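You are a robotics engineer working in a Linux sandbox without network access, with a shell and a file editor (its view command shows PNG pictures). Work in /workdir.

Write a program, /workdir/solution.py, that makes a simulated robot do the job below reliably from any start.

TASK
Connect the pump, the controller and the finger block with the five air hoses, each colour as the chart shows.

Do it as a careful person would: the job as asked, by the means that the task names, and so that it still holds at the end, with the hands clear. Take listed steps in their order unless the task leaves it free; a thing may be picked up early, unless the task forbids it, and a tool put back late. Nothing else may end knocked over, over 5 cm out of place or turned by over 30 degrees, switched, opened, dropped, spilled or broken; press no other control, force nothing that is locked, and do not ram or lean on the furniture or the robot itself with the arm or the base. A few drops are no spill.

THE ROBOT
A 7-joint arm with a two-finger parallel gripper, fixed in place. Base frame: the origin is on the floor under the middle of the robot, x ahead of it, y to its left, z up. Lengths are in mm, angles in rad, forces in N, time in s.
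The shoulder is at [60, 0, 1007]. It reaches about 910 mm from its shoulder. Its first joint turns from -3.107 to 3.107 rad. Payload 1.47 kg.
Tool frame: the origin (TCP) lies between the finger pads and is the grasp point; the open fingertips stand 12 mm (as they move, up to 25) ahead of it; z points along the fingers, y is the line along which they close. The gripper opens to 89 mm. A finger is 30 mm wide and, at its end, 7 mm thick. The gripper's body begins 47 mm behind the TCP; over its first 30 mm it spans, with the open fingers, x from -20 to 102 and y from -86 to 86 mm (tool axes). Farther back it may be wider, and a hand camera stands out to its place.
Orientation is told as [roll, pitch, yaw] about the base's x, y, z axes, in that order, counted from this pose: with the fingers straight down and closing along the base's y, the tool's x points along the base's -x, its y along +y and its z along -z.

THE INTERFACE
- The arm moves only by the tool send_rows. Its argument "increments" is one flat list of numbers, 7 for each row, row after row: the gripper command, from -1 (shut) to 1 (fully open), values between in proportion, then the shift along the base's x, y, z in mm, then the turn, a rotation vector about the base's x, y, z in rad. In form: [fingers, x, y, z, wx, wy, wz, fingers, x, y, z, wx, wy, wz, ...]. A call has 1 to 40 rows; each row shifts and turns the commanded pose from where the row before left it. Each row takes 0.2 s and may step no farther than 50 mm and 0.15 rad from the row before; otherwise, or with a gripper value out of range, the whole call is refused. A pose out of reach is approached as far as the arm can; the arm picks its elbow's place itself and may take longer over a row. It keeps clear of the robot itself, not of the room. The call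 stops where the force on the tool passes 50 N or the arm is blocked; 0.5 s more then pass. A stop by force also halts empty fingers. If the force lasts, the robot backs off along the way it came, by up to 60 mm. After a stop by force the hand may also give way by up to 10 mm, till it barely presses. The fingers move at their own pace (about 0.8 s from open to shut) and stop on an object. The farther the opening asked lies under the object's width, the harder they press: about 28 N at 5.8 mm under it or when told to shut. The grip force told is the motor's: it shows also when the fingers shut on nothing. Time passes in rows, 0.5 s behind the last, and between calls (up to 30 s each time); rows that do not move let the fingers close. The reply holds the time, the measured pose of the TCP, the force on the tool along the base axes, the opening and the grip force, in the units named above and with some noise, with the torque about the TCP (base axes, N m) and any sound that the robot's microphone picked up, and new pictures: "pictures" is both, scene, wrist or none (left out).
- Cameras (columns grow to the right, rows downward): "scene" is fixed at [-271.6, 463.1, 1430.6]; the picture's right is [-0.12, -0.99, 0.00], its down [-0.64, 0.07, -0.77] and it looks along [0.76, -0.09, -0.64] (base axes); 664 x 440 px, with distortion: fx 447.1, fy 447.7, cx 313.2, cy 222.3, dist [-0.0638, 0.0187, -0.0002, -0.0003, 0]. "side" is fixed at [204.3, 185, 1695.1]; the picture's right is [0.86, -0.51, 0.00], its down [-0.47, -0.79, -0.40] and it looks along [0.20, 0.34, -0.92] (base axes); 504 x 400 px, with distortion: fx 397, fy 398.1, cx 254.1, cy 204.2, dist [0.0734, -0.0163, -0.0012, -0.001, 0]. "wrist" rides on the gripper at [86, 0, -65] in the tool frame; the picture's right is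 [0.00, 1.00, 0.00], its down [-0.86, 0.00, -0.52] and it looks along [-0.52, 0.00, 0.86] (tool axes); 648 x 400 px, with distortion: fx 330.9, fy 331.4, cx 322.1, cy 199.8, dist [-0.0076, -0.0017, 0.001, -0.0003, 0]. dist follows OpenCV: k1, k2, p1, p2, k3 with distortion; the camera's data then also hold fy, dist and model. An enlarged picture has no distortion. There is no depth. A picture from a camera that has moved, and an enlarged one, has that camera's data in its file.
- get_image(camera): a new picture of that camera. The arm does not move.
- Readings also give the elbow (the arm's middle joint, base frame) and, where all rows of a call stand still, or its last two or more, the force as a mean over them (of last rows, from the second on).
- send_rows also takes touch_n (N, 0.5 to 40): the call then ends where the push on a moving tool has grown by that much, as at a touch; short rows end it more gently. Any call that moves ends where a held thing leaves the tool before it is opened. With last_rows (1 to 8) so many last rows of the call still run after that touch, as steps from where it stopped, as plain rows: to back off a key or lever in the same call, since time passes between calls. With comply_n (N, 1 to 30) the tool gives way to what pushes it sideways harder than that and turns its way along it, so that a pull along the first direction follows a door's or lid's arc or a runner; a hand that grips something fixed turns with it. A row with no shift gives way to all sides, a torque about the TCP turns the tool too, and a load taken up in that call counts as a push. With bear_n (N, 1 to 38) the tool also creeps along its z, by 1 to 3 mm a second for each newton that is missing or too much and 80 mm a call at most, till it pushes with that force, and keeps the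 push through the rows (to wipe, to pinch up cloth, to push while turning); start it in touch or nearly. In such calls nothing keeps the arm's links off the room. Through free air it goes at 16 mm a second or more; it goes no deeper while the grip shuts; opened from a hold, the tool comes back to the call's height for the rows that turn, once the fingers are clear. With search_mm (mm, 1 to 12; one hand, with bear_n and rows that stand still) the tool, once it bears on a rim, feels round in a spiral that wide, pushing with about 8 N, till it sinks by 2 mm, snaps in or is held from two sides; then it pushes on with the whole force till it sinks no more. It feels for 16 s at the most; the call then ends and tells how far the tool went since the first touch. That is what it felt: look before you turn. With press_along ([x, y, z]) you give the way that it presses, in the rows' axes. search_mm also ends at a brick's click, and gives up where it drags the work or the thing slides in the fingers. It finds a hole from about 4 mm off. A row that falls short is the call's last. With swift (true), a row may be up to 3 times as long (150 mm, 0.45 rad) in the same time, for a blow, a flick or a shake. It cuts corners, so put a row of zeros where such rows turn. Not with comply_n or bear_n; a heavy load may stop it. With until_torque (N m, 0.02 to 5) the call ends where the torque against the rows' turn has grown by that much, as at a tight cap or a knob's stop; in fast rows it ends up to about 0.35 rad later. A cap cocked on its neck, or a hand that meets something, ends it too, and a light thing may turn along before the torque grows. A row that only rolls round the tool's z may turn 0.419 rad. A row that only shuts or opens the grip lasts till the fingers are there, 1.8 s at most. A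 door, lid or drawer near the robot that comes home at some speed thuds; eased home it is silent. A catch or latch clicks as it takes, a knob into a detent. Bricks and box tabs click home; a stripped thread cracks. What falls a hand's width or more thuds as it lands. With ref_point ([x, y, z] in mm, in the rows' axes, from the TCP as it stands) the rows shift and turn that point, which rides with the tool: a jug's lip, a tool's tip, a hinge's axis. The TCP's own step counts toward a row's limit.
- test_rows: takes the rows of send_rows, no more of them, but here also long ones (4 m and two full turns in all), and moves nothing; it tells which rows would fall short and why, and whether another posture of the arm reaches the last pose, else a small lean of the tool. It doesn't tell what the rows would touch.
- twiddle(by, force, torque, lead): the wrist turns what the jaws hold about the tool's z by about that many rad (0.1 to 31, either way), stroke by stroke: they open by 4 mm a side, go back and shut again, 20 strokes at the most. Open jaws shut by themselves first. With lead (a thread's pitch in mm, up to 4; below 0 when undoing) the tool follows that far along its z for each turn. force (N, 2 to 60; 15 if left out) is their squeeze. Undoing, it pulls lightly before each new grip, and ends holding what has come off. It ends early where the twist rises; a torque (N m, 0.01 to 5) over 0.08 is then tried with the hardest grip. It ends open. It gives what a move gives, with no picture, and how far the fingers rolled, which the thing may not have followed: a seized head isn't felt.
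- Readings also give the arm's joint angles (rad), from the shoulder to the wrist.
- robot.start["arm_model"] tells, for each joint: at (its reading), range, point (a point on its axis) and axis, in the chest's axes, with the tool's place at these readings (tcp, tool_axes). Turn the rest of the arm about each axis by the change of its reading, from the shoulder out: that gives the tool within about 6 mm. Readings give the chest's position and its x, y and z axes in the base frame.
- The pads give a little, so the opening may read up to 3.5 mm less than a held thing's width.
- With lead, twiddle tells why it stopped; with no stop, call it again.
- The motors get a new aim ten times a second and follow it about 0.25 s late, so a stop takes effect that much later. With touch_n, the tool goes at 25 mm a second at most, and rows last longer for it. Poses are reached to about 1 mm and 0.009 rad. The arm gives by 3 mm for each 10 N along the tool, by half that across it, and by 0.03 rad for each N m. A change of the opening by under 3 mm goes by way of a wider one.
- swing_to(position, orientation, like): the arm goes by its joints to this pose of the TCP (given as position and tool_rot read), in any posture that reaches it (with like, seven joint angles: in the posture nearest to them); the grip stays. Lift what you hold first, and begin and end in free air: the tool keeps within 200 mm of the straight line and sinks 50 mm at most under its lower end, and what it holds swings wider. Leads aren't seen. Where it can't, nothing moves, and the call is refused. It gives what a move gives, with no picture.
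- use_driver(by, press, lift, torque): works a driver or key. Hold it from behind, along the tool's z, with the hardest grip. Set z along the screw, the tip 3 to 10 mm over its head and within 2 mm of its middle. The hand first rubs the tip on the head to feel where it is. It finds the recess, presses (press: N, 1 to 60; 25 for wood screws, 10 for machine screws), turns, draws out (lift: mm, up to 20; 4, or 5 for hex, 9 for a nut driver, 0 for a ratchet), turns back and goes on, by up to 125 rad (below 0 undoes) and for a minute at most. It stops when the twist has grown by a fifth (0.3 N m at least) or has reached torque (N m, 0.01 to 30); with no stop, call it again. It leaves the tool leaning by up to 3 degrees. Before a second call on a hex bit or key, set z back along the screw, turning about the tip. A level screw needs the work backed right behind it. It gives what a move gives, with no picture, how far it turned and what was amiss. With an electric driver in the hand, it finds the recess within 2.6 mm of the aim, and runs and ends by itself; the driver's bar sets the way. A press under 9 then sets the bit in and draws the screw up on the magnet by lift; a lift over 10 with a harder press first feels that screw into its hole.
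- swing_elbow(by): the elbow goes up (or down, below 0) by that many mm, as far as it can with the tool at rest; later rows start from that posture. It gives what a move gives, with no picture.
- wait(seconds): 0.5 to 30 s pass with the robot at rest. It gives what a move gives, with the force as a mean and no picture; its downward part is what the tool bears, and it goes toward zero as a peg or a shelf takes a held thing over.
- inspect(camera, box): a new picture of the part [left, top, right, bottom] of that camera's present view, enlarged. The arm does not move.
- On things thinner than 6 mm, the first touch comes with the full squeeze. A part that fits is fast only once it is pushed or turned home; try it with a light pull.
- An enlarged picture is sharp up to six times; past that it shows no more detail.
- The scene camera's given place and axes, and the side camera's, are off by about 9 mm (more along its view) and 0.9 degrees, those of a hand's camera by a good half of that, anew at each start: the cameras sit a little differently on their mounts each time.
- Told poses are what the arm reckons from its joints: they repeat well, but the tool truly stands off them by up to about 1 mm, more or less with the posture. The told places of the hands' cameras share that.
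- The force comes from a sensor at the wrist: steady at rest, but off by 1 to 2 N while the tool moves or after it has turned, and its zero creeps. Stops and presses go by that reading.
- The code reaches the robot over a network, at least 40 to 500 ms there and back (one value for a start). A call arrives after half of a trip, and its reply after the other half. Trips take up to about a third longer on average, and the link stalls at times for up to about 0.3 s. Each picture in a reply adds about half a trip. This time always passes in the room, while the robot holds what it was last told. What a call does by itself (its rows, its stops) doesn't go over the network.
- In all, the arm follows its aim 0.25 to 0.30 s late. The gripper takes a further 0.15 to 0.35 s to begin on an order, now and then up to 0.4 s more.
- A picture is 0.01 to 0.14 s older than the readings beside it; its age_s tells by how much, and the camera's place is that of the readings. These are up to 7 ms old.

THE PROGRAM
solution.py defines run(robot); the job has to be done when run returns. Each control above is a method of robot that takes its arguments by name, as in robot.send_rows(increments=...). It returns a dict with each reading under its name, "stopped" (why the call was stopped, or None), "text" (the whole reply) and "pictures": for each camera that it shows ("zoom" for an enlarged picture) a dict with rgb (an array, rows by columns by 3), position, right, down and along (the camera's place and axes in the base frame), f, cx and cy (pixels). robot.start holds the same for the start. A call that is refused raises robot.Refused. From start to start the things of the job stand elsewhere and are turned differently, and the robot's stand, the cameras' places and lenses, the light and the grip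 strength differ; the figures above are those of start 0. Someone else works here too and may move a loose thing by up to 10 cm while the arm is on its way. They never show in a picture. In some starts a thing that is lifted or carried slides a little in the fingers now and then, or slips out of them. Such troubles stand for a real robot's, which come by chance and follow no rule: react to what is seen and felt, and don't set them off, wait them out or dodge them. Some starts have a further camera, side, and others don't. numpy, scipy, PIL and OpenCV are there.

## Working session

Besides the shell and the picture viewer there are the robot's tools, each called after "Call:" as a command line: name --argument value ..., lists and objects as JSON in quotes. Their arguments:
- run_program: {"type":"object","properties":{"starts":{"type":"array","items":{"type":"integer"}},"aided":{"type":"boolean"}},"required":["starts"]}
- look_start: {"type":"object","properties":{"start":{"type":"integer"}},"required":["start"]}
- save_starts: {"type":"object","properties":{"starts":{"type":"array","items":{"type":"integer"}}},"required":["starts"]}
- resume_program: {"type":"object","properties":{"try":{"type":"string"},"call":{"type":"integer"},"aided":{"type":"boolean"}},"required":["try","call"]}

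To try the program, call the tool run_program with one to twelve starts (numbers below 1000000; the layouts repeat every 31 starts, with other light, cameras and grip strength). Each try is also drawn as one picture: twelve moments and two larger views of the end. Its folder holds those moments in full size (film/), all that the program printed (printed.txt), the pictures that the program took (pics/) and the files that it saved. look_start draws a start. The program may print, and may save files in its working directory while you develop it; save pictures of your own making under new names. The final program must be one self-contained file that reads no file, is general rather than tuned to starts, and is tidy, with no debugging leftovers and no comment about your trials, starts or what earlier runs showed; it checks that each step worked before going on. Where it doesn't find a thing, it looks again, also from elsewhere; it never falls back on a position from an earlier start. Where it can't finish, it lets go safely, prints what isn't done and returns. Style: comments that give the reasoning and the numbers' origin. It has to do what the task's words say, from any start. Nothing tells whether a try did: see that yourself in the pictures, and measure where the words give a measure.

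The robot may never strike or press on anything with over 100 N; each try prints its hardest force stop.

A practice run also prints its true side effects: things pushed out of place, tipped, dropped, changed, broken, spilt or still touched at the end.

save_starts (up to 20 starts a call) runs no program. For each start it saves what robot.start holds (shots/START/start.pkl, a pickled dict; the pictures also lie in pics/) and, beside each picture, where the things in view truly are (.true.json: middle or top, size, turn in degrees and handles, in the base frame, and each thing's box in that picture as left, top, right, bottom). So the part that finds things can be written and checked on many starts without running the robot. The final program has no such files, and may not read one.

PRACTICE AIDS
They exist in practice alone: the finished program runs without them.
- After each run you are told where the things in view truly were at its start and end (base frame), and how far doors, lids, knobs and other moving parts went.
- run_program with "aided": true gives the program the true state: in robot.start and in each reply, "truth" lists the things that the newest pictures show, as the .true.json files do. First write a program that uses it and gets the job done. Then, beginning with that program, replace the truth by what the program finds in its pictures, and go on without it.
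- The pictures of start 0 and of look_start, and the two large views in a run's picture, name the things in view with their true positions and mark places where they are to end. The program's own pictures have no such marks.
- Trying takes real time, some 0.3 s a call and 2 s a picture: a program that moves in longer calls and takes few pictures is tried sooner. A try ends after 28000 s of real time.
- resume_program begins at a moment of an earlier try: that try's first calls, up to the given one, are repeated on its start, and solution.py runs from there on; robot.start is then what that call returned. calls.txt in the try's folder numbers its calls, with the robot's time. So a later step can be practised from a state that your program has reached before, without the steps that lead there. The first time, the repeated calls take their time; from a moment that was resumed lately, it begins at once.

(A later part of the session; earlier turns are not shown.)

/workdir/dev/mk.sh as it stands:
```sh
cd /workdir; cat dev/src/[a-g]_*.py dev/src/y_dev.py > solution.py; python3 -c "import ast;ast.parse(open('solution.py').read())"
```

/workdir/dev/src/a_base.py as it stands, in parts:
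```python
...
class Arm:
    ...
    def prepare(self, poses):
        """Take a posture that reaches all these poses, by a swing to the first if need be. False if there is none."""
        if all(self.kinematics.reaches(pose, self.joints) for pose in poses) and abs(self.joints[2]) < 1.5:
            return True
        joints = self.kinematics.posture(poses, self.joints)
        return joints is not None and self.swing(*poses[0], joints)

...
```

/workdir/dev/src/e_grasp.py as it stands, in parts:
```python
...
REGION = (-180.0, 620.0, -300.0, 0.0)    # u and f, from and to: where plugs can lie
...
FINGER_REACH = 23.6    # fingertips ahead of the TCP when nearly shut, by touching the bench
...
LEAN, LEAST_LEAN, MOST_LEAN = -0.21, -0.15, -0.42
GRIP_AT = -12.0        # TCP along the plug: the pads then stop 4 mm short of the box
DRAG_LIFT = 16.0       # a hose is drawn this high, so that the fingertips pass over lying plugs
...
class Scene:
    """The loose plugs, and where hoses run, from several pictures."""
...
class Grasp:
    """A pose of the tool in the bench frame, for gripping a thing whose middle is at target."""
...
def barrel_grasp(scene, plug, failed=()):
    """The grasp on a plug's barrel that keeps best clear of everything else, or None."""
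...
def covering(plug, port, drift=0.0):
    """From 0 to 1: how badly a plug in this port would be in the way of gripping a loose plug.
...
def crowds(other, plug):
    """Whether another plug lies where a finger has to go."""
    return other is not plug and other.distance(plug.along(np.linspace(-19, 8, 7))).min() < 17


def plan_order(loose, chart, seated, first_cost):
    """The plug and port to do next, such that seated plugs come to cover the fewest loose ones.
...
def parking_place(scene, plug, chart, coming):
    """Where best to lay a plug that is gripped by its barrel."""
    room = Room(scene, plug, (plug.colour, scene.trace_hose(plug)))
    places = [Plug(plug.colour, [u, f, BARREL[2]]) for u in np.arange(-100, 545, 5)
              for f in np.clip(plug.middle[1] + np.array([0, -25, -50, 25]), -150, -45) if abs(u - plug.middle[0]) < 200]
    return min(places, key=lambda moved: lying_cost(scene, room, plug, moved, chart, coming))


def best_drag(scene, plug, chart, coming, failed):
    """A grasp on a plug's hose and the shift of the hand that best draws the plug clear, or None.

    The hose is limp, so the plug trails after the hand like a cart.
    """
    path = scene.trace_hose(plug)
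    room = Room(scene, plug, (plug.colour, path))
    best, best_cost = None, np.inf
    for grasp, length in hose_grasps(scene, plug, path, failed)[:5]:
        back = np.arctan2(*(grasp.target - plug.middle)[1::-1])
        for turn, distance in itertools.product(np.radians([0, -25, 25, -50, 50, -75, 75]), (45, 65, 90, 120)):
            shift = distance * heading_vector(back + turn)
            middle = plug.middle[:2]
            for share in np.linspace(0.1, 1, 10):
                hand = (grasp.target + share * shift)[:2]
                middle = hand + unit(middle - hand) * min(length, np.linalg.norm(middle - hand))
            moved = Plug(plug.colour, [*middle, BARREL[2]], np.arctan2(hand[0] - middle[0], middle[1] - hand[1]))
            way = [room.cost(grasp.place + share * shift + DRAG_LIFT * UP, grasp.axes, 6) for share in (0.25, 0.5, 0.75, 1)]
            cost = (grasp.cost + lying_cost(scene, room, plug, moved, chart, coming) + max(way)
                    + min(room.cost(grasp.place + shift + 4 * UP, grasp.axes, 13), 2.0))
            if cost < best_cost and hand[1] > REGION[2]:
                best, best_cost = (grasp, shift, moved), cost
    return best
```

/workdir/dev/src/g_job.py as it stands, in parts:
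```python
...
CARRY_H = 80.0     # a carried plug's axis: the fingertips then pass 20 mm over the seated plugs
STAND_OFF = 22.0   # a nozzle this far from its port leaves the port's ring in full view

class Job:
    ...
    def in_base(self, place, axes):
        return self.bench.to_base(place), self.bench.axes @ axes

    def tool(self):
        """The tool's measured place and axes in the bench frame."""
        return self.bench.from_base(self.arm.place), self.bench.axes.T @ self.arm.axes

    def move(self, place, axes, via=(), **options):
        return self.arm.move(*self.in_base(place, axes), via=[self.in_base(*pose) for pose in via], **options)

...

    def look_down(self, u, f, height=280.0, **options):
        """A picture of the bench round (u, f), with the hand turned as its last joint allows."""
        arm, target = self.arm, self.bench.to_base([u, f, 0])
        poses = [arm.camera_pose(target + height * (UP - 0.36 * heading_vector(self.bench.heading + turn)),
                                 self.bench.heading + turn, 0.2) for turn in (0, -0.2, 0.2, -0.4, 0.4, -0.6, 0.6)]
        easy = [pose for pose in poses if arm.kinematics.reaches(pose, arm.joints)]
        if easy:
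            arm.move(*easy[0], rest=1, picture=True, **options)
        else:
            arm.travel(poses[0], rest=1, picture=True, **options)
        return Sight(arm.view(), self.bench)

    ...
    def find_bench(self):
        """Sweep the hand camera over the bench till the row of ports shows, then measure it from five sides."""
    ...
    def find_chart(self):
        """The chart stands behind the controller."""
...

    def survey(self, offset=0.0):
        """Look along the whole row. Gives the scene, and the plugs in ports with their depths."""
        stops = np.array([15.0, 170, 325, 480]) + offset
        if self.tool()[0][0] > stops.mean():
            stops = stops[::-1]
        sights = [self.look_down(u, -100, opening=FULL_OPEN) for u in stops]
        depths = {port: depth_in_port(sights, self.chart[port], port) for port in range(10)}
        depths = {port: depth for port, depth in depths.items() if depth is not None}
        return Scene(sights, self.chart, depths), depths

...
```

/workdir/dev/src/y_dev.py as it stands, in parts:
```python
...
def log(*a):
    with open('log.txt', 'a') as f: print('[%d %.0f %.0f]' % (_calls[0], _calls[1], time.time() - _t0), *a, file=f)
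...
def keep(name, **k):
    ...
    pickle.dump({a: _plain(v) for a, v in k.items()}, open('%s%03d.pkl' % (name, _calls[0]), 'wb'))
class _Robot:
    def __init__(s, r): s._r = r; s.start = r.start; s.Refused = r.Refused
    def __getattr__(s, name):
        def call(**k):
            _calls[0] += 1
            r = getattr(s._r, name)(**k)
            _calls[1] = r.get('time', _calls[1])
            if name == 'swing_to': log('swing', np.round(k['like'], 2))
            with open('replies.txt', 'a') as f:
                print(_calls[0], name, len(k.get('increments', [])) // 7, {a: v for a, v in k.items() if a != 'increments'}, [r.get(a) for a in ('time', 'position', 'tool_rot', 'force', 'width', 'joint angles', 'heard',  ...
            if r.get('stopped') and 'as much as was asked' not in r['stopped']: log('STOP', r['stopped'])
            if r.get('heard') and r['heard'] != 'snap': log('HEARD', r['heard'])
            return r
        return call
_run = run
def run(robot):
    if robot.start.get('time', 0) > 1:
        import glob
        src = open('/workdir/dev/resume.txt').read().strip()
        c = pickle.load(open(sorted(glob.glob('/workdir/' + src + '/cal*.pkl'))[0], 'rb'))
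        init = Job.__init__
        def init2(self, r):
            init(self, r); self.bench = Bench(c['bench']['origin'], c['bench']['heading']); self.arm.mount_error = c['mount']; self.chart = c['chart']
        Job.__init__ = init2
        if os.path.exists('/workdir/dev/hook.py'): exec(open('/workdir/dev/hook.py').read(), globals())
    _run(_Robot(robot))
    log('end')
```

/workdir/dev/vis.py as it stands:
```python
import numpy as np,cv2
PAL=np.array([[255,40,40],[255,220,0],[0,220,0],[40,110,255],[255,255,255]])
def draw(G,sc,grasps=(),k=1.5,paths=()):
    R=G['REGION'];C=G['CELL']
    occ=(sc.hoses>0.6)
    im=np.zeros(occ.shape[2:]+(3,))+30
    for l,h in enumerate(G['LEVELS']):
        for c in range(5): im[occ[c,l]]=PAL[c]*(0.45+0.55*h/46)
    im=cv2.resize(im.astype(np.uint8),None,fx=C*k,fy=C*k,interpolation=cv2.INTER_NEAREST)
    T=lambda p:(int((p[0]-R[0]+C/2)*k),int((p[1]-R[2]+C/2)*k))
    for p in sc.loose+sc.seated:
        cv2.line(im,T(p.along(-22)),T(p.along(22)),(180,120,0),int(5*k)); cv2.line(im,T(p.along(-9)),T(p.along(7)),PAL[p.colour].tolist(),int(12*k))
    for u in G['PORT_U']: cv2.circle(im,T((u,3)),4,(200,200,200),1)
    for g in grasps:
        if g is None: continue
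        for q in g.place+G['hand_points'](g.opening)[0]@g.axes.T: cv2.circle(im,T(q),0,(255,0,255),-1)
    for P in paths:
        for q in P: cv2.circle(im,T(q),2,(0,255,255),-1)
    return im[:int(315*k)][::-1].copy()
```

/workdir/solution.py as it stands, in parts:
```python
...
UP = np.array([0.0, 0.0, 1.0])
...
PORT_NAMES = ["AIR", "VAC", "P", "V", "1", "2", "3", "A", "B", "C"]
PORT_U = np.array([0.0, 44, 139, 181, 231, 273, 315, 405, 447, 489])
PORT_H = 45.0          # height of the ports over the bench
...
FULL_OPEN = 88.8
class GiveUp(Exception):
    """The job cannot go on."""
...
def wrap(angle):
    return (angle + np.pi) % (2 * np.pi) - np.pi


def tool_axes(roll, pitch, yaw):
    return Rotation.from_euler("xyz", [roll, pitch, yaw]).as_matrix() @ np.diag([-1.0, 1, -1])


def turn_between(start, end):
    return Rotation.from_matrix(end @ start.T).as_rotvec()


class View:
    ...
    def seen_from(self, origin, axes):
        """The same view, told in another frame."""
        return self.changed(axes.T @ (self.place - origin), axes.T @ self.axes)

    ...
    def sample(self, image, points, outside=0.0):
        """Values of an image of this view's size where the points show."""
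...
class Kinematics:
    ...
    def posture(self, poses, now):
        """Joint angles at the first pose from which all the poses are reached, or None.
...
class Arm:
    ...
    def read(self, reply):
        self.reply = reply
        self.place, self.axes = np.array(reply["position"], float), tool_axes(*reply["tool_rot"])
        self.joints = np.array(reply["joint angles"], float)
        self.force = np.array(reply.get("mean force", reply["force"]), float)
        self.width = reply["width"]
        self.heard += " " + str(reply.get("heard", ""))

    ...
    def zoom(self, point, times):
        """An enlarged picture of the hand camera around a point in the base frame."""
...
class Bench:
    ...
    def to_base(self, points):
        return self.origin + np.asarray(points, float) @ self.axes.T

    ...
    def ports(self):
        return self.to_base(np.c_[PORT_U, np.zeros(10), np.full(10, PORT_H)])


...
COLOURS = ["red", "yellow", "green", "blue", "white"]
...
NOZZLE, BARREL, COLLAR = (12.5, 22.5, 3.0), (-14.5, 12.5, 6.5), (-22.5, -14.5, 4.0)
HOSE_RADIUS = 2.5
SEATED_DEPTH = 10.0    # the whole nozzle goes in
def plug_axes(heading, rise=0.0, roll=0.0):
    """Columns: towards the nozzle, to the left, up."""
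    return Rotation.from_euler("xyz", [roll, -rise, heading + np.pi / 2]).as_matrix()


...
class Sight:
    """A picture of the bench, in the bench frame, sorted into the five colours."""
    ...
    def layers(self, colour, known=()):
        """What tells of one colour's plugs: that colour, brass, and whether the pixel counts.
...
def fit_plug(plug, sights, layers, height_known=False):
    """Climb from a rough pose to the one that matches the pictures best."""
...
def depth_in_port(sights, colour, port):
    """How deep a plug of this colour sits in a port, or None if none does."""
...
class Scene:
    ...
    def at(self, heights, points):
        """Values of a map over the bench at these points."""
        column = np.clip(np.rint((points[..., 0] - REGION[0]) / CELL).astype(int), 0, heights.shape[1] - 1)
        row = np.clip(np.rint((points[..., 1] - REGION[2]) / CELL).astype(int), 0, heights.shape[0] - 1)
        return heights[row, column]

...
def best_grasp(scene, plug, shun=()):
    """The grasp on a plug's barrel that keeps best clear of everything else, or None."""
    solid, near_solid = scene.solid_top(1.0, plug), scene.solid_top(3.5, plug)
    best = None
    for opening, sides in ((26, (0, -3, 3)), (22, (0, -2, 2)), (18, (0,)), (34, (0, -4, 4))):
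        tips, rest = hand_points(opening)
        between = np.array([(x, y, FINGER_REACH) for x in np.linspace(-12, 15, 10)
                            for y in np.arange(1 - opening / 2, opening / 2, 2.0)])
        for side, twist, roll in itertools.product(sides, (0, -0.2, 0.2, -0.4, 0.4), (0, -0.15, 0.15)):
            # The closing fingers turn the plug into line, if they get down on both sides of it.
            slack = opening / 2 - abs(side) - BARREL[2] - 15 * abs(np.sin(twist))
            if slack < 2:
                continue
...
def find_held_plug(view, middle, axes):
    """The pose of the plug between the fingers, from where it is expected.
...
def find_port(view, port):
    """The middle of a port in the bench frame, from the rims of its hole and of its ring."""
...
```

View /workdir/dev/v/a.png

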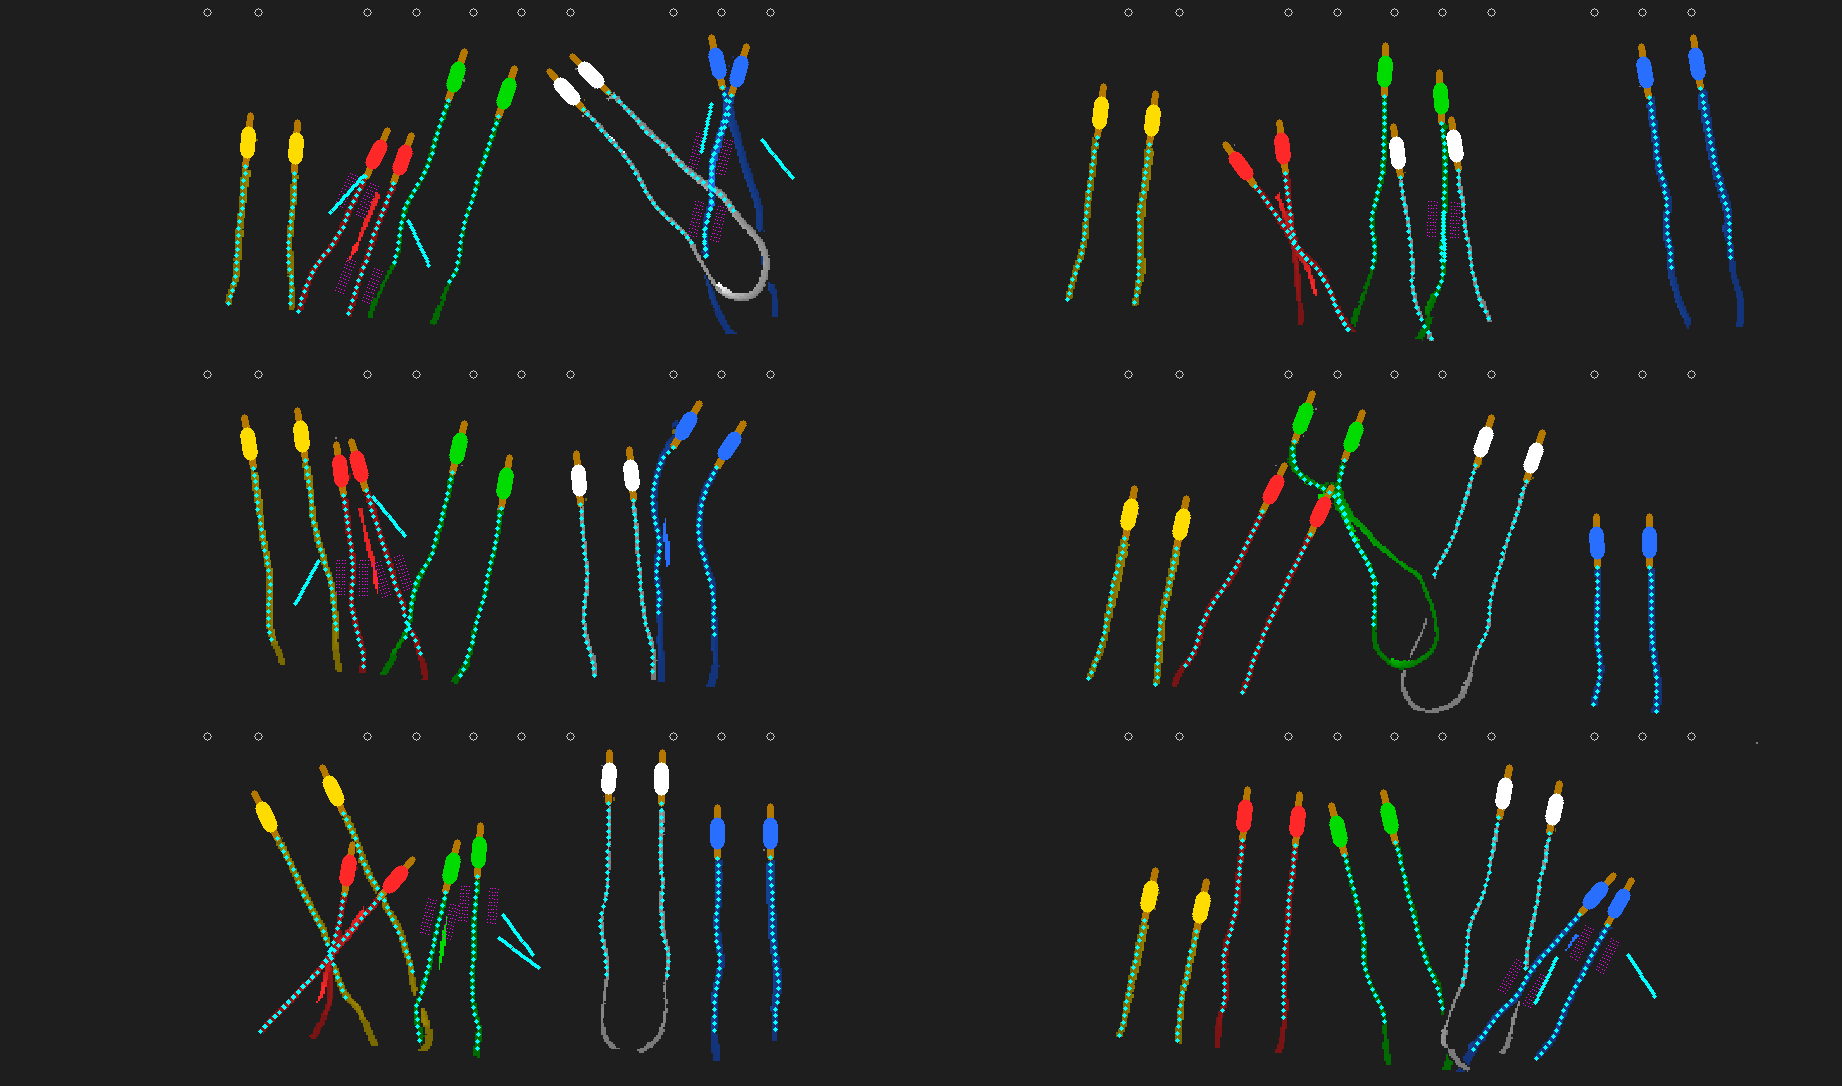

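```bash
cd /workdir/dev; python3 - <<'EOF'
s=open('src/g_job.py').read()
a=s.index('    def survey(self')
s=s[:a]+'''    def survey(self, again=0):
        """Look along the whole row; when looking again, from other places. Gives the scene and the filled ports."""
        stops = np.linspace(-10, 490, 4) if not again else np.linspace(-120, 540, 6) + 25 * (again % 3 - 1)
        if self.tool()[0][0] > stops.mean():
            stops = stops[::-1]
        sights = [self.look_down(u, (-100, -150, -70)[again % 3], opening=FULL_OPEN) for u in stops]
        depths = {port: depth_in_port(sights, self.chart[port], port) for port in range(10)}
        depths = {port: depth for port, depth in depths.items() if depth is not None}
        return Scene(sights, self.chart, depths), depths

    # -------- gripping and letting go

    def port_pose(self, port, depth):
        """The tool's pose for a plug held as planned, with its nozzle so deep in a port."""
        lying = Grasp(np.array([PORT_U[port], depth - NOZZLE[1], BARREL[2]]), plug_axes(0.0), LEAN, GRIP_AT, 0, 22)
        return lying.place + (PORT_H - BARREL[2]) * UP, lying.axes

    def hover(self, grasp, onward):
        """Go over a grasp, in a posture that also reaches the onward poses. Gives the view from there, or None."""
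        over = np.r_[grasp.place[:2], 100.0]
        high = over + 100 * UP    # a change of posture swings the hand about
        if not self.arm.prepare([self.in_base(*pose) for pose in ((high, grasp.axes), (grasp.place, grasp.axes), *onward)]):
            log("no posture")
            return None
        if not self.move(over, grasp.axes, via=[(over + 40 * UP, grasp.axes)], opening=grasp.opening, rest=2, picture=True):
            log("hover not reached")
            return None
        return Sight(self.arm.view(), self.bench)

    def grip(self, grasp, width):
        """Go down from over a grasp and shut the fingers. True if they hold a thing of this width."""
        if not self.move(grasp.place + 10 * UP, grasp.axes, step=5, touch_n=8):
            log("blocked on the way down", self.tool()[0].round(1))
            return False
        # Feel for the bench: that sets the fingertips' height better than the pictures do.
        touched = not self.move(grasp.place - 3.5 * (grasp.tip_height < 2) * UP, grasp.axes, step=1.2, touch_n=3)
        short = self.tool()[0][2] - grasp.place[2]
        log("down: touched", touched, "short %.1f bite %.1f" % (short, grasp.bite), (self.tool()[0] - grasp.place).round(1))
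        if touched and short > max(grasp.bite - 1.5, 1.5):    # they stand on something
            return False
        if touched:
            self.shift(0.8 * UP)
        self.arm.move(opening=0, rest=2)
        log("width", self.arm.width)
        return abs(self.arm.width - width + 0.3) < 1.3

    def pick(self, plug, grasp, onward):
        """Grip a plug by its barrel, if it still lies where it was seen."""
        sight = self.hover(grasp, onward)
        if sight:
            seen = fit_plug(plug, [sight], [sight.layers(plug.colour)], height_known=True)
            log("hover", (seen.middle - plug.middle).round(1), round(seen.heading - plug.heading, 2), "score %.2f %.2f" % (plug.score, seen.score))
            if (seen.score > 0.15 and np.linalg.norm(seen.middle - plug.middle) < 5
                    and abs(wrap(seen.heading - plug.heading)) < 0.15 and self.grip(grasp, 2 * BARREL[2])):
                return True
        self.failed.append(grasp)
        self.withdraw(grasp.opening)
        return False

    def carry(self, place, axes):
        """Lift the held plug over the others, turn it clear of the boxes, and take it to a pose."""
        here, here_axes = self.tool()
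        height = self.port_pose(0, 0)[0][2] + CARRY_H - PORT_H
        clear = np.array([here[0], min(here[1], -55), height])
        over = np.r_[place[:2], height], axes
        return self.move(place, axes, via=[(np.r_[here[:2], height], here_axes), (clear, axes), over, over], step=25, rest=3)

    def lay_down(self, spot):
        """Lay the held plug on the bench."""
        pose = Grasp(spot.middle, spot.axes, LEAN, GRIP_AT, 0, 22)
        if self.carry(pose.place + 45 * UP, pose.axes):
            self.move(pose.place + 1.5 * UP, pose.axes, step=3, touch_n=3)
        self.withdraw(22)

    def withdraw(self, opening):
        """Open a little, and rise straight up till the fingertips are over everything."""
        if self.arm.opening != opening:
            self.arm.move(opening=opening, rest=1)
        self.shift(max(125 - self.tool()[0][2], 0) * UP, step=20)

    def holding(self):
        return abs(self.arm.width - 2 * BARREL[2]) < 2

    # -------- plugging in

    def settle(self, place, axes):
        """Go to a pose, and take out what the joints' friction leaves of the way across the port."""
        self.move(place, axes, rest=2)
        for _ in range(2):
            miss = (place - self.tool()[0]) * [1, 0, 1]
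            if np.linalg.norm(miss) < 0.5:
                break
            self.shift(0.8 * miss, rest=2)

    def depth(self, tip):
        """How deep a point of the tool's frame stands in the boxes."""
        place, axes = self.tool()
        return (place + axes @ tip)[1]

    def push_home(self, tip):
        """Push the held plug on till it clicks and bottoms, then try it with a light pull."""
        arm = self.arm
        arm.heard = ""
        for force in (13, 18, 24):    # the catch takes about 10 N, and the arm gives 0.4 mm for each N
            self.shift([0, SEATED_DEPTH + 1 + 0.4 * force - self.depth(tip), 0], step=1.5, touch_n=force)
            log("push: depth %.1f" % self.depth(tip), (self.bench.axes.T @ arm.force).round(1), arm.heard.split(), bool(arm.reply["stopped"]))
            if "snap" in arm.heard or not self.holding():
                break
        home = self.depth(tip)
        if not self.holding() or ("snap" not in arm.heard and home < SEATED_DEPTH - 1.5):
            return False
        # Friction alone holds a plug against 4 N, so without a click the pull has to be firmer.
        place, axes = self.tool()
        self.move(place - [0, 2.0 if "snap" in arm.heard else 4.5, 0], axes, step=1.2, rest=3)
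        log("pull %.1f N, back %.1f" % (arm.force @ self.bench.axes[:, 1], home - self.depth(tip)))
        fast = home - self.depth(tip) < 1.5
        self.move(*self.tool())
        return fast

    def plug_in(self, port, held, held_axes):
        """Put the held plug into a port. held and held_axes are its expected pose in the tool frame."""
        # After a miss, aim a little aside; the height is what the picture tells least well.
        for aside in ((0, 0, 0), (0, 0, 1.5), (0, 0, -1.5), (1.3, 0, 0), (-1.3, 0, 0)):
            if not self.holding():
                return False
            place, axes = self.tool()
            view = self.arm.zoom(self.bench.to_base(place + axes @ held + [0, 4, 3]), 3.2)
            view = view.seen_from(self.bench.origin, self.bench.axes)
            middle, plug, match = find_held_plug(view, place + axes @ held, axes @ held_axes)
            mouth, port_match = find_port(view, port)
            log("held", (plug.T @ (middle - place - axes @ held)).round(2), (plug.T @ turn_between(axes @ held_axes, plug)).round(3),
                "%.2f" % match, "port", (mouth - [PORT_U[port], 0, PORT_H]).round(2), "%.2f" % port_match)
            keep("zoom", view=view, held=place + axes @ held, axes=axes @ held_axes, port=port, tool=(place, axes))
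            held, held_axes = axes.T @ (middle - place), axes.T @ plug
            tip = held + NOZZLE[1] * held_axes[:, 0]
            level = np.arcsin(-held_axes[2, 0])    # the lean at which the plug is level
            upright = plug_axes(0.0) @ tool_axes(0, np.clip(level, MOST_LEAN, LEAST_LEAN), 0)
            fingers_short = (upright @ (tip - [-15, 0, FINGER_REACH]))[1] - SEATED_DEPTH
            if match < 0.45 or fingers_short < 0.5 or not MOST_LEAN - 0.05 < level < LEAST_LEAN + 0.08:
                log("slid", level, fingers_short)
                return False    # it has slid too far in the fingers
            if port_match < 0.5:
                mouth = np.array([PORT_U[port], 0, PORT_H])
            goal = mouth + aside - upright @ tip
            self.settle(goal - [0, 3.5, 0], upright)
            off = (self.tool()[0] + self.tool()[1] @ tip - mouth).round(1)
            self.shift([0, 9, 0], step=0.9, touch_n=5)
            log("aligned", off, "level %.2f" % level, "touch", (self.tool()[0] + self.tool()[1] @ tip - mouth).round(1), (self.bench.axes.T @ self.arm.force).round(1))
            if self.depth(tip) > 1.5 and self.push_home(tip):
                return True
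            if not self.move(goal - [0, STAND_OFF, 0], upright, step=4, touch_n=15):
                return False    # it sticks in the port, where the next survey finds it
            self.arm.move(rest=2)
        return False

    # -------- the steps to choose from

    def connect(self, scene, plug, grasp, port):
        """Pick a plug up and put it into a port."""
        log("== %s %.0f -> %s" % (COLOURS[plug.colour], plug.middle[0], PORT_NAMES[port]))
        before_port = self.port_pose(port, -STAND_OFF)
        if not self.pick(plug, grasp, [before_port, self.port_pose(port, SEATED_DEPTH)]):
            return
        place, axes = self.tool()
        held = axes.T @ (plug.middle - place) * [1, 0, 1]
        if self.carry(*before_port) and self.plug_in(port, held, tool_axes(0, LEAN, 0).T):
            self.clicked.add(port)
        elif self.holding() and self.depth(held) < -NOZZLE[1] - 5:
            return self.lay_down(parking_place(scene, plug, self.chart, self.clicked))
        self.withdraw(22)

    def press_in(self, port, depth):
        """Grip a plug that sits in its port but has not been heard to click, and push it home."""
        log("== press in", PORT_NAMES[port], depth)
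        depth = min(depth, SEATED_DEPTH)
        grasp = Grasp(np.array([PORT_U[port], depth - NOZZLE[1], PORT_H]), plug_axes(0.0), LEAN, GRIP_AT - 2, 0, 22)
        if self.hover(grasp, []) and self.grip(grasp, 2 * BARREL[2]):
            if self.push_home(grasp.axes.T @ (grasp.target + [0, NOZZLE[1], 0] - grasp.place)):
                self.clicked.add(port)
        self.withdraw(22)

    def park(self, scene, plug, grasp, coming):
        """Move a plug to where it will be easier to get at."""
        spot = parking_place(scene, plug, self.chart, coming)
        log("== park %s %.0f ->" % (COLOURS[plug.colour], plug.middle[0]), spot.middle.round())
        pose = Grasp(spot.middle, spot.axes, LEAN, GRIP_AT, 0, 22)
        if self.pick(plug, grasp, [(pose.place, pose.axes)]):
            self.lay_down(spot)

    def drag(self, plug, grasp, shift):
        """Draw a plug clear by its hose."""
        log("== drag %s %.0f by" % (COLOURS[plug.colour], plug.middle[0]), shift.round(), "at", grasp.target.round())
        sight = self.hover(grasp, [(grasp.place + shift, grasp.axes)])
        stretch = grasp.target + np.outer(np.linspace(-8, 8, 5), grasp.axes[:, 0] * [1, 1, 0])
        if (sight and sight.view.sample(sight.colours, stretch)[:, plug.colour].mean() > 0.3
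                and self.grip(grasp, 2 * HOSE_RADIUS)):
            self.shift((DRAG_LIFT - grasp.tip_height) * UP, step=8)
            self.shift(shift, step=5, touch_n=6)
            self.shift((5 - DRAG_LIFT) * UP, step=3, touch_n=3)
        else:
            self.failed.append(grasp)
        self.withdraw(13)

    def act(self, scene):
        """Do the one thing that brings the job on best. False if there is nothing to try."""
        grasps = {plug: barrel_grasp(scene, plug, self.failed) for plug in scene.loose}
        costs = {plug: grasp.cost if grasp else np.inf for plug, grasp in grasps.items()}
        log(" ".join("%s%.0f,%.0f:%.2f" % (COLOURS[p.colour][0], *p.middle[:2], g) for p, g in costs.items()))
        keep("scene", scene=scene, grasps=list(grasps.values()))

        def drag_any(plugs, coming):
            drags = [(best_drag(scene, plug, self.chart, coming, self.failed), plug) for plug in plugs]
            drags = [(*drag, plug) for drag, plug in drags if drag]
            if drags:
                _, grasp, shift, plug = min(drags, key=lambda drag: drag[0])
                self.drag(plug, grasp, shift)
            return bool(drags)

        # Free the plugs that no other step would free, before more hoses come to lie over them.
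        stuck = [plug for plug in scene.loose if costs[plug] > AWKWARD
                 and (costs[plug] == np.inf or any(covering(plug, port) > 0.3 for port in self.clicked))
                 and not any(crowds(other, plug) and costs[other] <= AWKWARD for other in scene.loose)]
        if drag_any(stuck, self.clicked):
            return True
        _, plug, port = plan_order(scene.loose, self.chart, self.clicked, [min(cost, 5) for cost in costs.values()])
        if costs[plug] > AWKWARD and drag_any([plug], self.clicked):
            return True
        if not grasps[plug]:
            return False
        coming = self.clicked | {port}
        for other in scene.loose:
            if other is not plug and covering(other, port) > 0.6:
                if costs[other] <= AWKWARD:
                    self.park(scene, other, grasps[other], coming)
                    return True
                if not crowds(plug, other) and drag_any([other], coming):
                    return True
        poses = [self.in_base(*pose) for pose in ((grasps[plug].place, grasps[plug].axes), self.port_pose(port, 0))]
        if self.arm.kinematics.posture(poses, self.arm.joints) is None:    # turn it first, and grip it anew
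            self.park(scene, plug, grasps[plug], self.clicked)
        else:
            self.connect(scene, plug, grasps[plug], port)
        return True

    def work(self):
        if self.bench is None:
            self.find_bench()
            self.find_chart()
        keep("cal", bench=self.bench, mount=self.arm.mount_error, chart=self.chart)
        again = 0
        for _ in range(60):
            scene, depths = self.survey(again)
            log("in ports", " ".join("%s:%.1f" % (PORT_NAMES[p], d) for p, d in depths.items()))
            if len(scene.loose) + len(depths) == 10:
                self.clicked &= set(depths)
                again = 0
            else:
                again += 1
                log("missing plugs")
                if again == 1:
                    continue
            unsure = [port for port in depths if port not in self.clicked]
            if unsure:
                self.press_in(unsure[0], depths[unsure[0]])
            elif len(depths) == 10:
                return
            elif not (scene.loose and self.act(scene)):
                again += 1
                if again > 5:
                    raise GiveUp("no plug that is left can be found and gripped")
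        raise GiveUp("too many steps failed")


def run(robot):
    job = Job(robot)
    try:
        job.work()
    except GiveUp as reason:
        print("Not done:", reason)
'''
s=s.replace("STAND_OFF = 22.0","AWKWARD = 1.0      # a grasp that costs more has a hose in its way\nSTAND_OFF = 22.0")
s=s.replace("def look_down(self, u, f, height=280.0,","def look_down(self, u, f, height=290.0,")
open('src/g_job.py','w').write(s)
s=open('src/e_grasp.py').read()
s=s.replace("best, best_cost = None, np.inf\n    for grasp, length","best = None\n    for grasp, length").replace('''            if cost < best_cost and hand[1] > REGION[2]:
                best, best_cost = (grasp, shift, moved), cost''','''            if cost < (best[0] if best else np.inf) and hand[1] > REGION[2]:
                best = cost, grasp, shift''').replace("A grasp on a plug's hose and the shift of the hand that best draws the plug clear, or None.","The cost, the grasp on its hose and the shift of the hand that best draw a plug clear, or None.")
open('src/e_grasp.py','w').write(s)
s=open('src/y_dev.py').read()
s=s.replace("            _calls[0] += 1\n","            _calls[0] += 1\n            if os.path.exists('/workdir/dev/stop') or time.time() - _t0 > float(open('/workdir/dev/cap.txt').read()): raise _Cap()\n")
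s=s.replace("    _run(_Robot(robot))\n","    try: _run(_Robot(robot))\n    except _Cap: print('dev cap')\n").replace("class _Robot:","class _Cap(Exception): pass\nclass _Robot:")
s=s.replace("self.chart = c['chart']\n","self.chart = c['chart']; self.clicked = set(eval(open('/workdir/dev/clicked.txt').read()))\n")
s=s.replace("            if r.get('heard') and","            if 'short' in r.get('text', '') or 'reach' in r.get('text', ''): log('TEXT', r['text'].split('\\n')[-1][:200])\n            if r.get('heard') and")
open('src/y_dev.py','w').write(s)
EOF
echo 1000 > cap.txt; echo '[]' > clicked.txt; sh mk.sh; python3 -m pyflakes ../solution.py 2>&1 | head
```

```text
python3.13: No module named pyflakes
```

Call:
run_program --starts '[58]'

```text
start 58: the program ran to its end; ended at 596 s after 234 calls; force stops 0; side effects: none; picture: runs/010_start58/film.png
truly, at the start (base frame, mm): red air hose middle [326.0, 344.0, 743.0]; red hose plug middle [416.0, 447.0, 746.0], turned -51.0 degrees; red hose plug middle [445.0, 411.0, 746.0], turned -51.0 degrees; yellow air hose middle [208.0, 362.0, 743.0]; yellow hose plug middle [309.0, 456.0, 746.0], turned -57.0 degrees; yellow hose plug middle [334.0, 417.0, 746.0], turned -57.0 degrees; blue air hose middle [456.0, 143.0, 744.0]; blue hose plug middle [583.0, 181.0, 747.0], turned -86.0 degrees; blue hose plug middle [593.0, 162.0, 746.0], turned -73.0 degrees; green air hose middle [413.0, 253.0, 743.0]; green hose plug middle [464.0, 380.0, 746.0], turned -31.0 degrees; green hose plug middle [504.0, 356.0, 746.0], turned -31.0 degrees; white air hose middle [487.0, 207.0, 744.0]; white hose plug middle [590.0, 301.0, 746.0], turned -56.0 degrees; white hose plug middle [612.0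, 260.0, 746.0], turned -56.0 degrees; finger core middle [81.0, 583.0, 767.0], turned -45.0 degrees
truly, at the end (base frame, mm): red air hose middle [350.0, 404.0, 762.0]; red hose plug middle [383.0, 555.0, 785.0], turned -45.0 degrees; red hose plug middle [481.0, 457.0, 784.0], turned -45.0 degrees; yellow air hose middle [360.0, 394.0, 763.0]; yellow hose plug middle [414.0, 524.0, 785.0], turned -45.0 degrees; yellow hose plug middle [511.0, 427.0, 784.0], turned -45.0 degrees; blue air hose middle [579.0, 130.0, 755.0]; blue hose plug middle [699.0, 239.0, 785.0], turned -45.0 degrees; blue hose plug middle [689.0, 18.0, 724.0], turned -128.0 degrees; green air hose middle [577.0, 209.0, 767.0]; green hose plug middle [728.0, 210.0, 785.0], turned -45.0 degrees; green hose plug middle [576.0, 362.0, 785.0], turned -44.0 degrees; white air hose middle [549.0, 202.0, 762.0]; white hose plug middle [605.0, 332.0, 785.0], turned -45.0 degrees; white hose plug middle [669.0, 269.0, 785.0], turned -45.0 degrees
Not done: no plug that is left can be found and gripped
```

```bash
cd /workdir; ls; ls runs; ls runs/010_start58 | head -50; cut -c1-220 runs/010_start58/log.txt
```

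```text
dev
pics
runs
shots
solution.py
start0
003_start0
004_start3
005_start0
006_start0
007_start35
007_start52
008_start37
008_start39
008_start43
008_start48
008_start49
008_start53
008_start57
008_start58
008_start59
008_start60
009_start0
010_start58
cal011.pkl
calls.txt
film
film.png
log.txt
pics
printed.txt
replies.txt
scene015.pkl
scene030.pkl
scene050.pkl
scene056.pkl
scene075.pkl
scene100.pkl
scene124.pkl
scene148.pkl
scene170.pkl
scene191.pkl
scene212.pkl
scenes.png
solution.py
zoom038.pkl
zoom064.pkl
zoom083.pkl
zoom107.pkl
zoom132.pkl
zoom156.pkl
zoom178.pkl
zoom199.pkl
zoom219.pkl
[4 14 14] swing [ 0.61  0.34 -0.1   1.82  0.38  1.05  2.83]
[6 18 19] swing [ 0.57  0.55 -0.3   1.58  0.19  0.99  2.93]
[8 27 28] swing [ 0.35  0.08  0.1   2.28 -0.17  0.34 -2.88]
[10 36 36] swing [ 0.65 -0.35 -0.1   2.43  0.45  0.18  2.59]
[15 47 56] in ports 
[15 47 56] r146,-70:0.10 r101,-65:0.10 g226,-67:0.11 g182,-78:0.11 b427,-141:inf b406,-134:inf w370,-59:0.11 w326,-45:0.10 y18,-135:0.10 y63,-145:0.11
[15 47 57] == drag blue 427 by [ 66. -61.   0.] at [ 405. -182.    2.]
[16 56 63] swing [ 1.41  0.29 -1.2   1.99  0.32  1.01  2.91]
[19 64 71] down: touched True short 0.6 bite 1.5 [0.2 0.1 0.6]
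[21 67 75] width 4.6
[30 86 116] in ports 
[30 86 116] r146,-70:0.10 r101,-65:0.11 g226,-67:0.10 g182,-78:0.13 b406,-133:0.10 b502,-208:0.11 w370,-59:0.10 w326,-45:0.11 y18,-135:0.10 y63,-145:0.11
[30 86 117] == red 146 -> P
[31 100 126] swing [ 0.54  0.16  0.3   1.99 -0.11  0.79 -2.91]
[32 102 129] hover [ 0.2 -0.3  0. ] 0.0 score 0.60 0.58
[34 108 135] down: touched True short 0.4 bite 5.5 [-0.2  0.6  0.4]
[36 111 138] width 12.9
[38 114 147] held [ 0.13  0.07 -0.64] [ 0.    -0.007  0.006] 0.80 port [-0.27  0.   -0.55] 0.89
[40 120 154] aligned [ 0.5 -3.9 -0.1] level -0.20 touch [-0.1  3.9 -0.2] [ 0.  -3.3  0.6]
[41 122 159] push: depth 10.8 [-2.  -1.6 -1.2] ['snap'] True
[42 124 161] pull 2.8 N, back -0.0
[49 142 179] swing [ 0.31  0.62 -0.1   1.21 -0.05  1.49  2.59]
[50 144 185] in ports P:12.0
[50 144 185] r86,-32:0.10 g226,-67:0.10 g182,-78:0.10 b406,-133:0.10 b502,-208:0.10 w370,-59:0.10 w326,-45:0.11 y18,-135:0.13 y63,-144:0.13
[50 144 185] == blue 502 -> B
[50 144 185] no posture
[56 160 203] in ports P:12.0
[56 160 203] r86,-33:0.10 g226,-67:0.10 g181,-78:0.10 b502,-209:0.47 b406,-133:0.11 w326,-45:0.11 w370,-59:0.11 y18,-135:0.11 y63,-145:0.11
[56 160 203] == green 226 -> 2
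[57 167 207] swing [ 0.74  0.18 -0.1   1.95  0.13  0.81  2.67]
[58 168 209] hover [0.2 0.1 0. ] 0.0 score 0.51 0.54
[60 175 214] down: touched True short 0.3 bite 5.5 [ 0.1 -0.   0.3]
[62 178 217] width 12.9
[64 182 228] held [-0.02  0.02 -0.28] [-0.    -0.006  0.001] 0.76 port [-0.04  0.   -0.34] 0.86
[66 187 237] aligned [ 0.1 -3.4 -0.2] level -0.20 touch [-0.3  3.1 -0. ] [-0.3 -3.7  1.6]
[67 190 242] push: depth 10.9 [-0.1 -1.3 -0.2] ['snap'] True
[68 192 244] pull 2.9 N, back 0.1
[75 206 265] in ports P:11.5 2:12.5
[75 206 265] r86,-32:0.10 g168,-50:0.11 b502,-208:0.47 b406,-133:0.10 w325,-46:0.11 w370,-59:0.11 y63,-145:0.13 y18,-135:0.11
[75 206 266] == blue 406 -> B
[76 213 270] swing [ 1.59  0.54 -1.4   1.98  0.63  0.92  2.99]
[77 215 273] hover [0.7 0.4 0. ] 0.0 score 0.61 0.56
[79 221 279] down: touched True short 0.6 bite 6.3 [0.3 0.1 0.6]
[81 224 282] width 12.9
[83 229 297] held [ 1.22  0.14 -0.65] [0.    0.037 0.005] 0.76 port [-0.02  0.   -0.12] 0.90
[85 234 306] aligned [-0.  -3.8 -0.4] level -0.25 touch [-0.2  3.8 -0.3] [-2.5 -3.3  1.3]
[86 237 311] push: depth 11.8 [ -5.2 -13.    3.5] ['snap'] False
[87 240 316] pull 5.7 N, back 0.1
[94 252 335] in ports P:11.5 2:13.0 B:11.5
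[94 252 335] missing plugs
[100 267 357] in ports P:12.0 2:13.0 B:13.0
[100 267 357] missing plugs
[100 267 357] r86,-32:0.11 g167,-49:0.10 w325,-46:0.10 w371,-51:0.13 y63,-145:0.10 y18,-135:0.11
[100 267 357] == green 167 -> C
[101 274 363] hover [ 0.1 -0.8  0. ] 0.0 score 0.42 0.51
[103 281 371] down: touched True short 0.6 bite 5.7 [0.2 0.2 0.6]
[105 284 374] width 12.9
[107 290 392] held [-0.47  0.11 -0.91] [-0.    -0.015  0.003] 0.70 port [-0.24  0.   -0.48] 0.87
[111 298 413] aligned [ 0.2 -4.  -0.7] level -0.19 touch [-0.1  3.6 -0.2] [-1.3 -4.5  1.1]
[112 301 421] push: depth 11.1 [-0.3 -0.7 -0.1] ['snap'] True
[113 302 424] pull 3.1 N, back -0.1
[118 311 433] swing [ 0.42  0.62 -0.1   1.21 -0.03  1.5   2.69]
[123 326 450] swing [ 1.14  0.6   0.1   1.23  0.03  1.49 -2.7 ]
[124 327 455] in ports P:11.5 2:12.0 B:11.5 C:12.5
[124 327 455] missing plugs
[124 327 455] r86,-33:0.10 w373,-46:0.10 w325,-45:0.11 y63,-144:0.11 y18,-135:0.10
[124 327 455] == white 373 -> A
[125 337 462] swing [ 0.49  0.37 -0.1   1.7   0.18  0.9   2.53]
[126 339 465] hover [ 0.3 -0.5  0. ] 0.0 score 0.60 0.29
[128 346 470] down: touched True short 0.6 bite 5.9 [-0.   0.3  0.6]
[130 349 473] width 12.9
[132 352 485] held [-0.64 -0.21 -0.44] [ 0.    -0.004  0.004] 0.80 port [-0.04  0.   -0.4 ] 0.90
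[136 360 502] aligned [-0.2 -2.9  0.3] level -0.21 touch [0.2 3.4 0.2] [-0.6 -3.8  1.1]
[137 363 509] push: depth 9.9 [-0.1 -1.  -0.3] ['snap'] True
[138 365 511] pull 2.7 N, back -0.0
[147 386 536] swing [ 1.23  0.58  0.1   1.26  0.05  1.47 -2.61]
[148 387 542] in ports P:12.0 2:12.5 A:13.0 B:13.0 C:13.0
[148 387 542] missing plugs
[148 387 542] r86,-32:0.10 w320,-31:0.10 y63,-144:0.11 y18,-135:0.11
[148 387 542] == white 320 -> 3
[149 397 550] swing [ 0.59  0.35 -0.1   1.72  0.14  0.88  2.7 ]
[150 399 553] hover [ 0.1 -1.   0. ] 0.02 score 0.39 0.15
[152 406 559] down: touched True short 0.4 bite 5.9 [0.4 0.6 0.4]
[154 409 564] width 12.9
[156 412 576] held [-0.02 -0.01 -0.88] [-0.    -0.006  0.001] 0.76 port [-0.11  0.   -0.48] 0.87
[158 417 592] aligned [-0.2 -3.4 -0.3] level -0.20 touch [0.3 4.3 0.2] [-0.4 -2.9  0.8]
[159 420 601] push: depth 11.1 [-0.6 -0.6 -0.2] ['snap'] True
[160 422 605] pull 3.4 N, back 0.1
[169 443 634] swing [ 1.22  0.37  0.1   1.59  0.07  1.36 -2.63]
[170 444 639] in ports P:12.0 2:13.0 3:13.0 B:13.0 C:13.0
[170 444 639] missing plugs
[170 444 639] r86,-32:0.10 y18,-136:0.10 y63,-145:0.11
[170 444 639] == yellow 63 -> V
[171 450 644] swing [ 0.63 -0.04  0.4   2.22 -0.11  0.77 -2.62]
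[172 452 648] hover [0.1 0.2 0. ] 0.0 score 0.79 0.85
[174 459 655] down: touched True short 0.3 bite 5.5 [ 0.1 -0.   0.3]
[176 462 659] width 12.9
[178 466 674] held [ 0.33  0.17 -0.46] [ 0.    -0.009  0.   ] 0.82 port [-0.24  0.   -0.41] 0.87
[180 472 686] aligned [-0.4 -3.8 -0.2] level -0.20 touch [-0.1  4.  -0.1] [-0.2 -3.2  1.4]
[181 475 693] push: depth 10.6 [ 0.1 -0.8 -0.5] ['snap'] True
[182 476 695] pull 3.4 N, back 0.0
[191 494 722] TEXT chest axes: [[1.0, -0.0003, 0.0], [0.0003, 1.0, 0.0], [0.0, 0.0, 1.0]]
[191 494 724] in ports P:11.5 V:11.0 2:12.5 3:12.0 A:12.0 B:12.5 C:13.0
[191 494 724] missing plugs
[191 494 724] r84,-29:0.10 y5,-115:0.11
[191 494 724] == yellow 5 -> VAC
[192 504 733] swing [ 1.81  0.15 -0.8   2.05  0.28  0.82  2.47]
[193 506 736] hover [ 0.5 -0.9  0. ] 0.0 score 0.74 0.88
[195 513 743] down: touched True short 0.5 bite 5.5 [-0.   0.1  0.5]
[197 516 747] width 12.9
[199 520 763] held [ 1.71  0.12 -0.6 ] [ 0.    -0.017  0.003] 0.79 port [ 0.    0.   -0.02] 0.86
[201 525 777] aligned [-0.1 -4.1 -0.3] level -0.19 touch [ 0.   3.8 -0.6] [ 0.5 -2.9  1.1]
[202 528 784] push: depth 11.8 [  0.7 -13.9   4.3] ['snap'] False
[203 531 790] pull 4.8 N, back -0.0
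[212 547 816] in ports VAC:10.5 P:12.0 V:10.5 2:12.5 3:13.0 B:12.0 C:13.0
[212 547 816] missing plugs
[212 547 816] r82,-24:0.13
[212 547 816] == red 82 -> AIR
[213 552 822] hover [ 0.2 -0.7  0. ] -0.02 score 0.58 0.58
[215 559 828] down: touched True short 0.3 bite 5.5 [ 0.5 -1.1  0.3]
[217 562 832] width 12.9
[219 566 846] held [-0.54  0.02 -0.81] [-0.    -0.006  0.001] 0.78 port [-0.06  0.   -0.57] 0.83
[223 574 863] aligned [-1.1 -4.3 -0.4] level -0.20 touch [-0.6  4.1 -0.4] [ 1. -3.  0.]
[224 576 870] push: depth 10.7 [  2.3 -14.6   3.3] ['snap'] False
[225 580 875] pull 5.0 N, back 0.1
[234 596 901] in ports AIR:11.5 VAC:10.0 P:12.0 V:11.0 3:13.0 A:13.0 B:13.0 C:13.0
[234 596 901] missing plugs
[234 596 901] end
```

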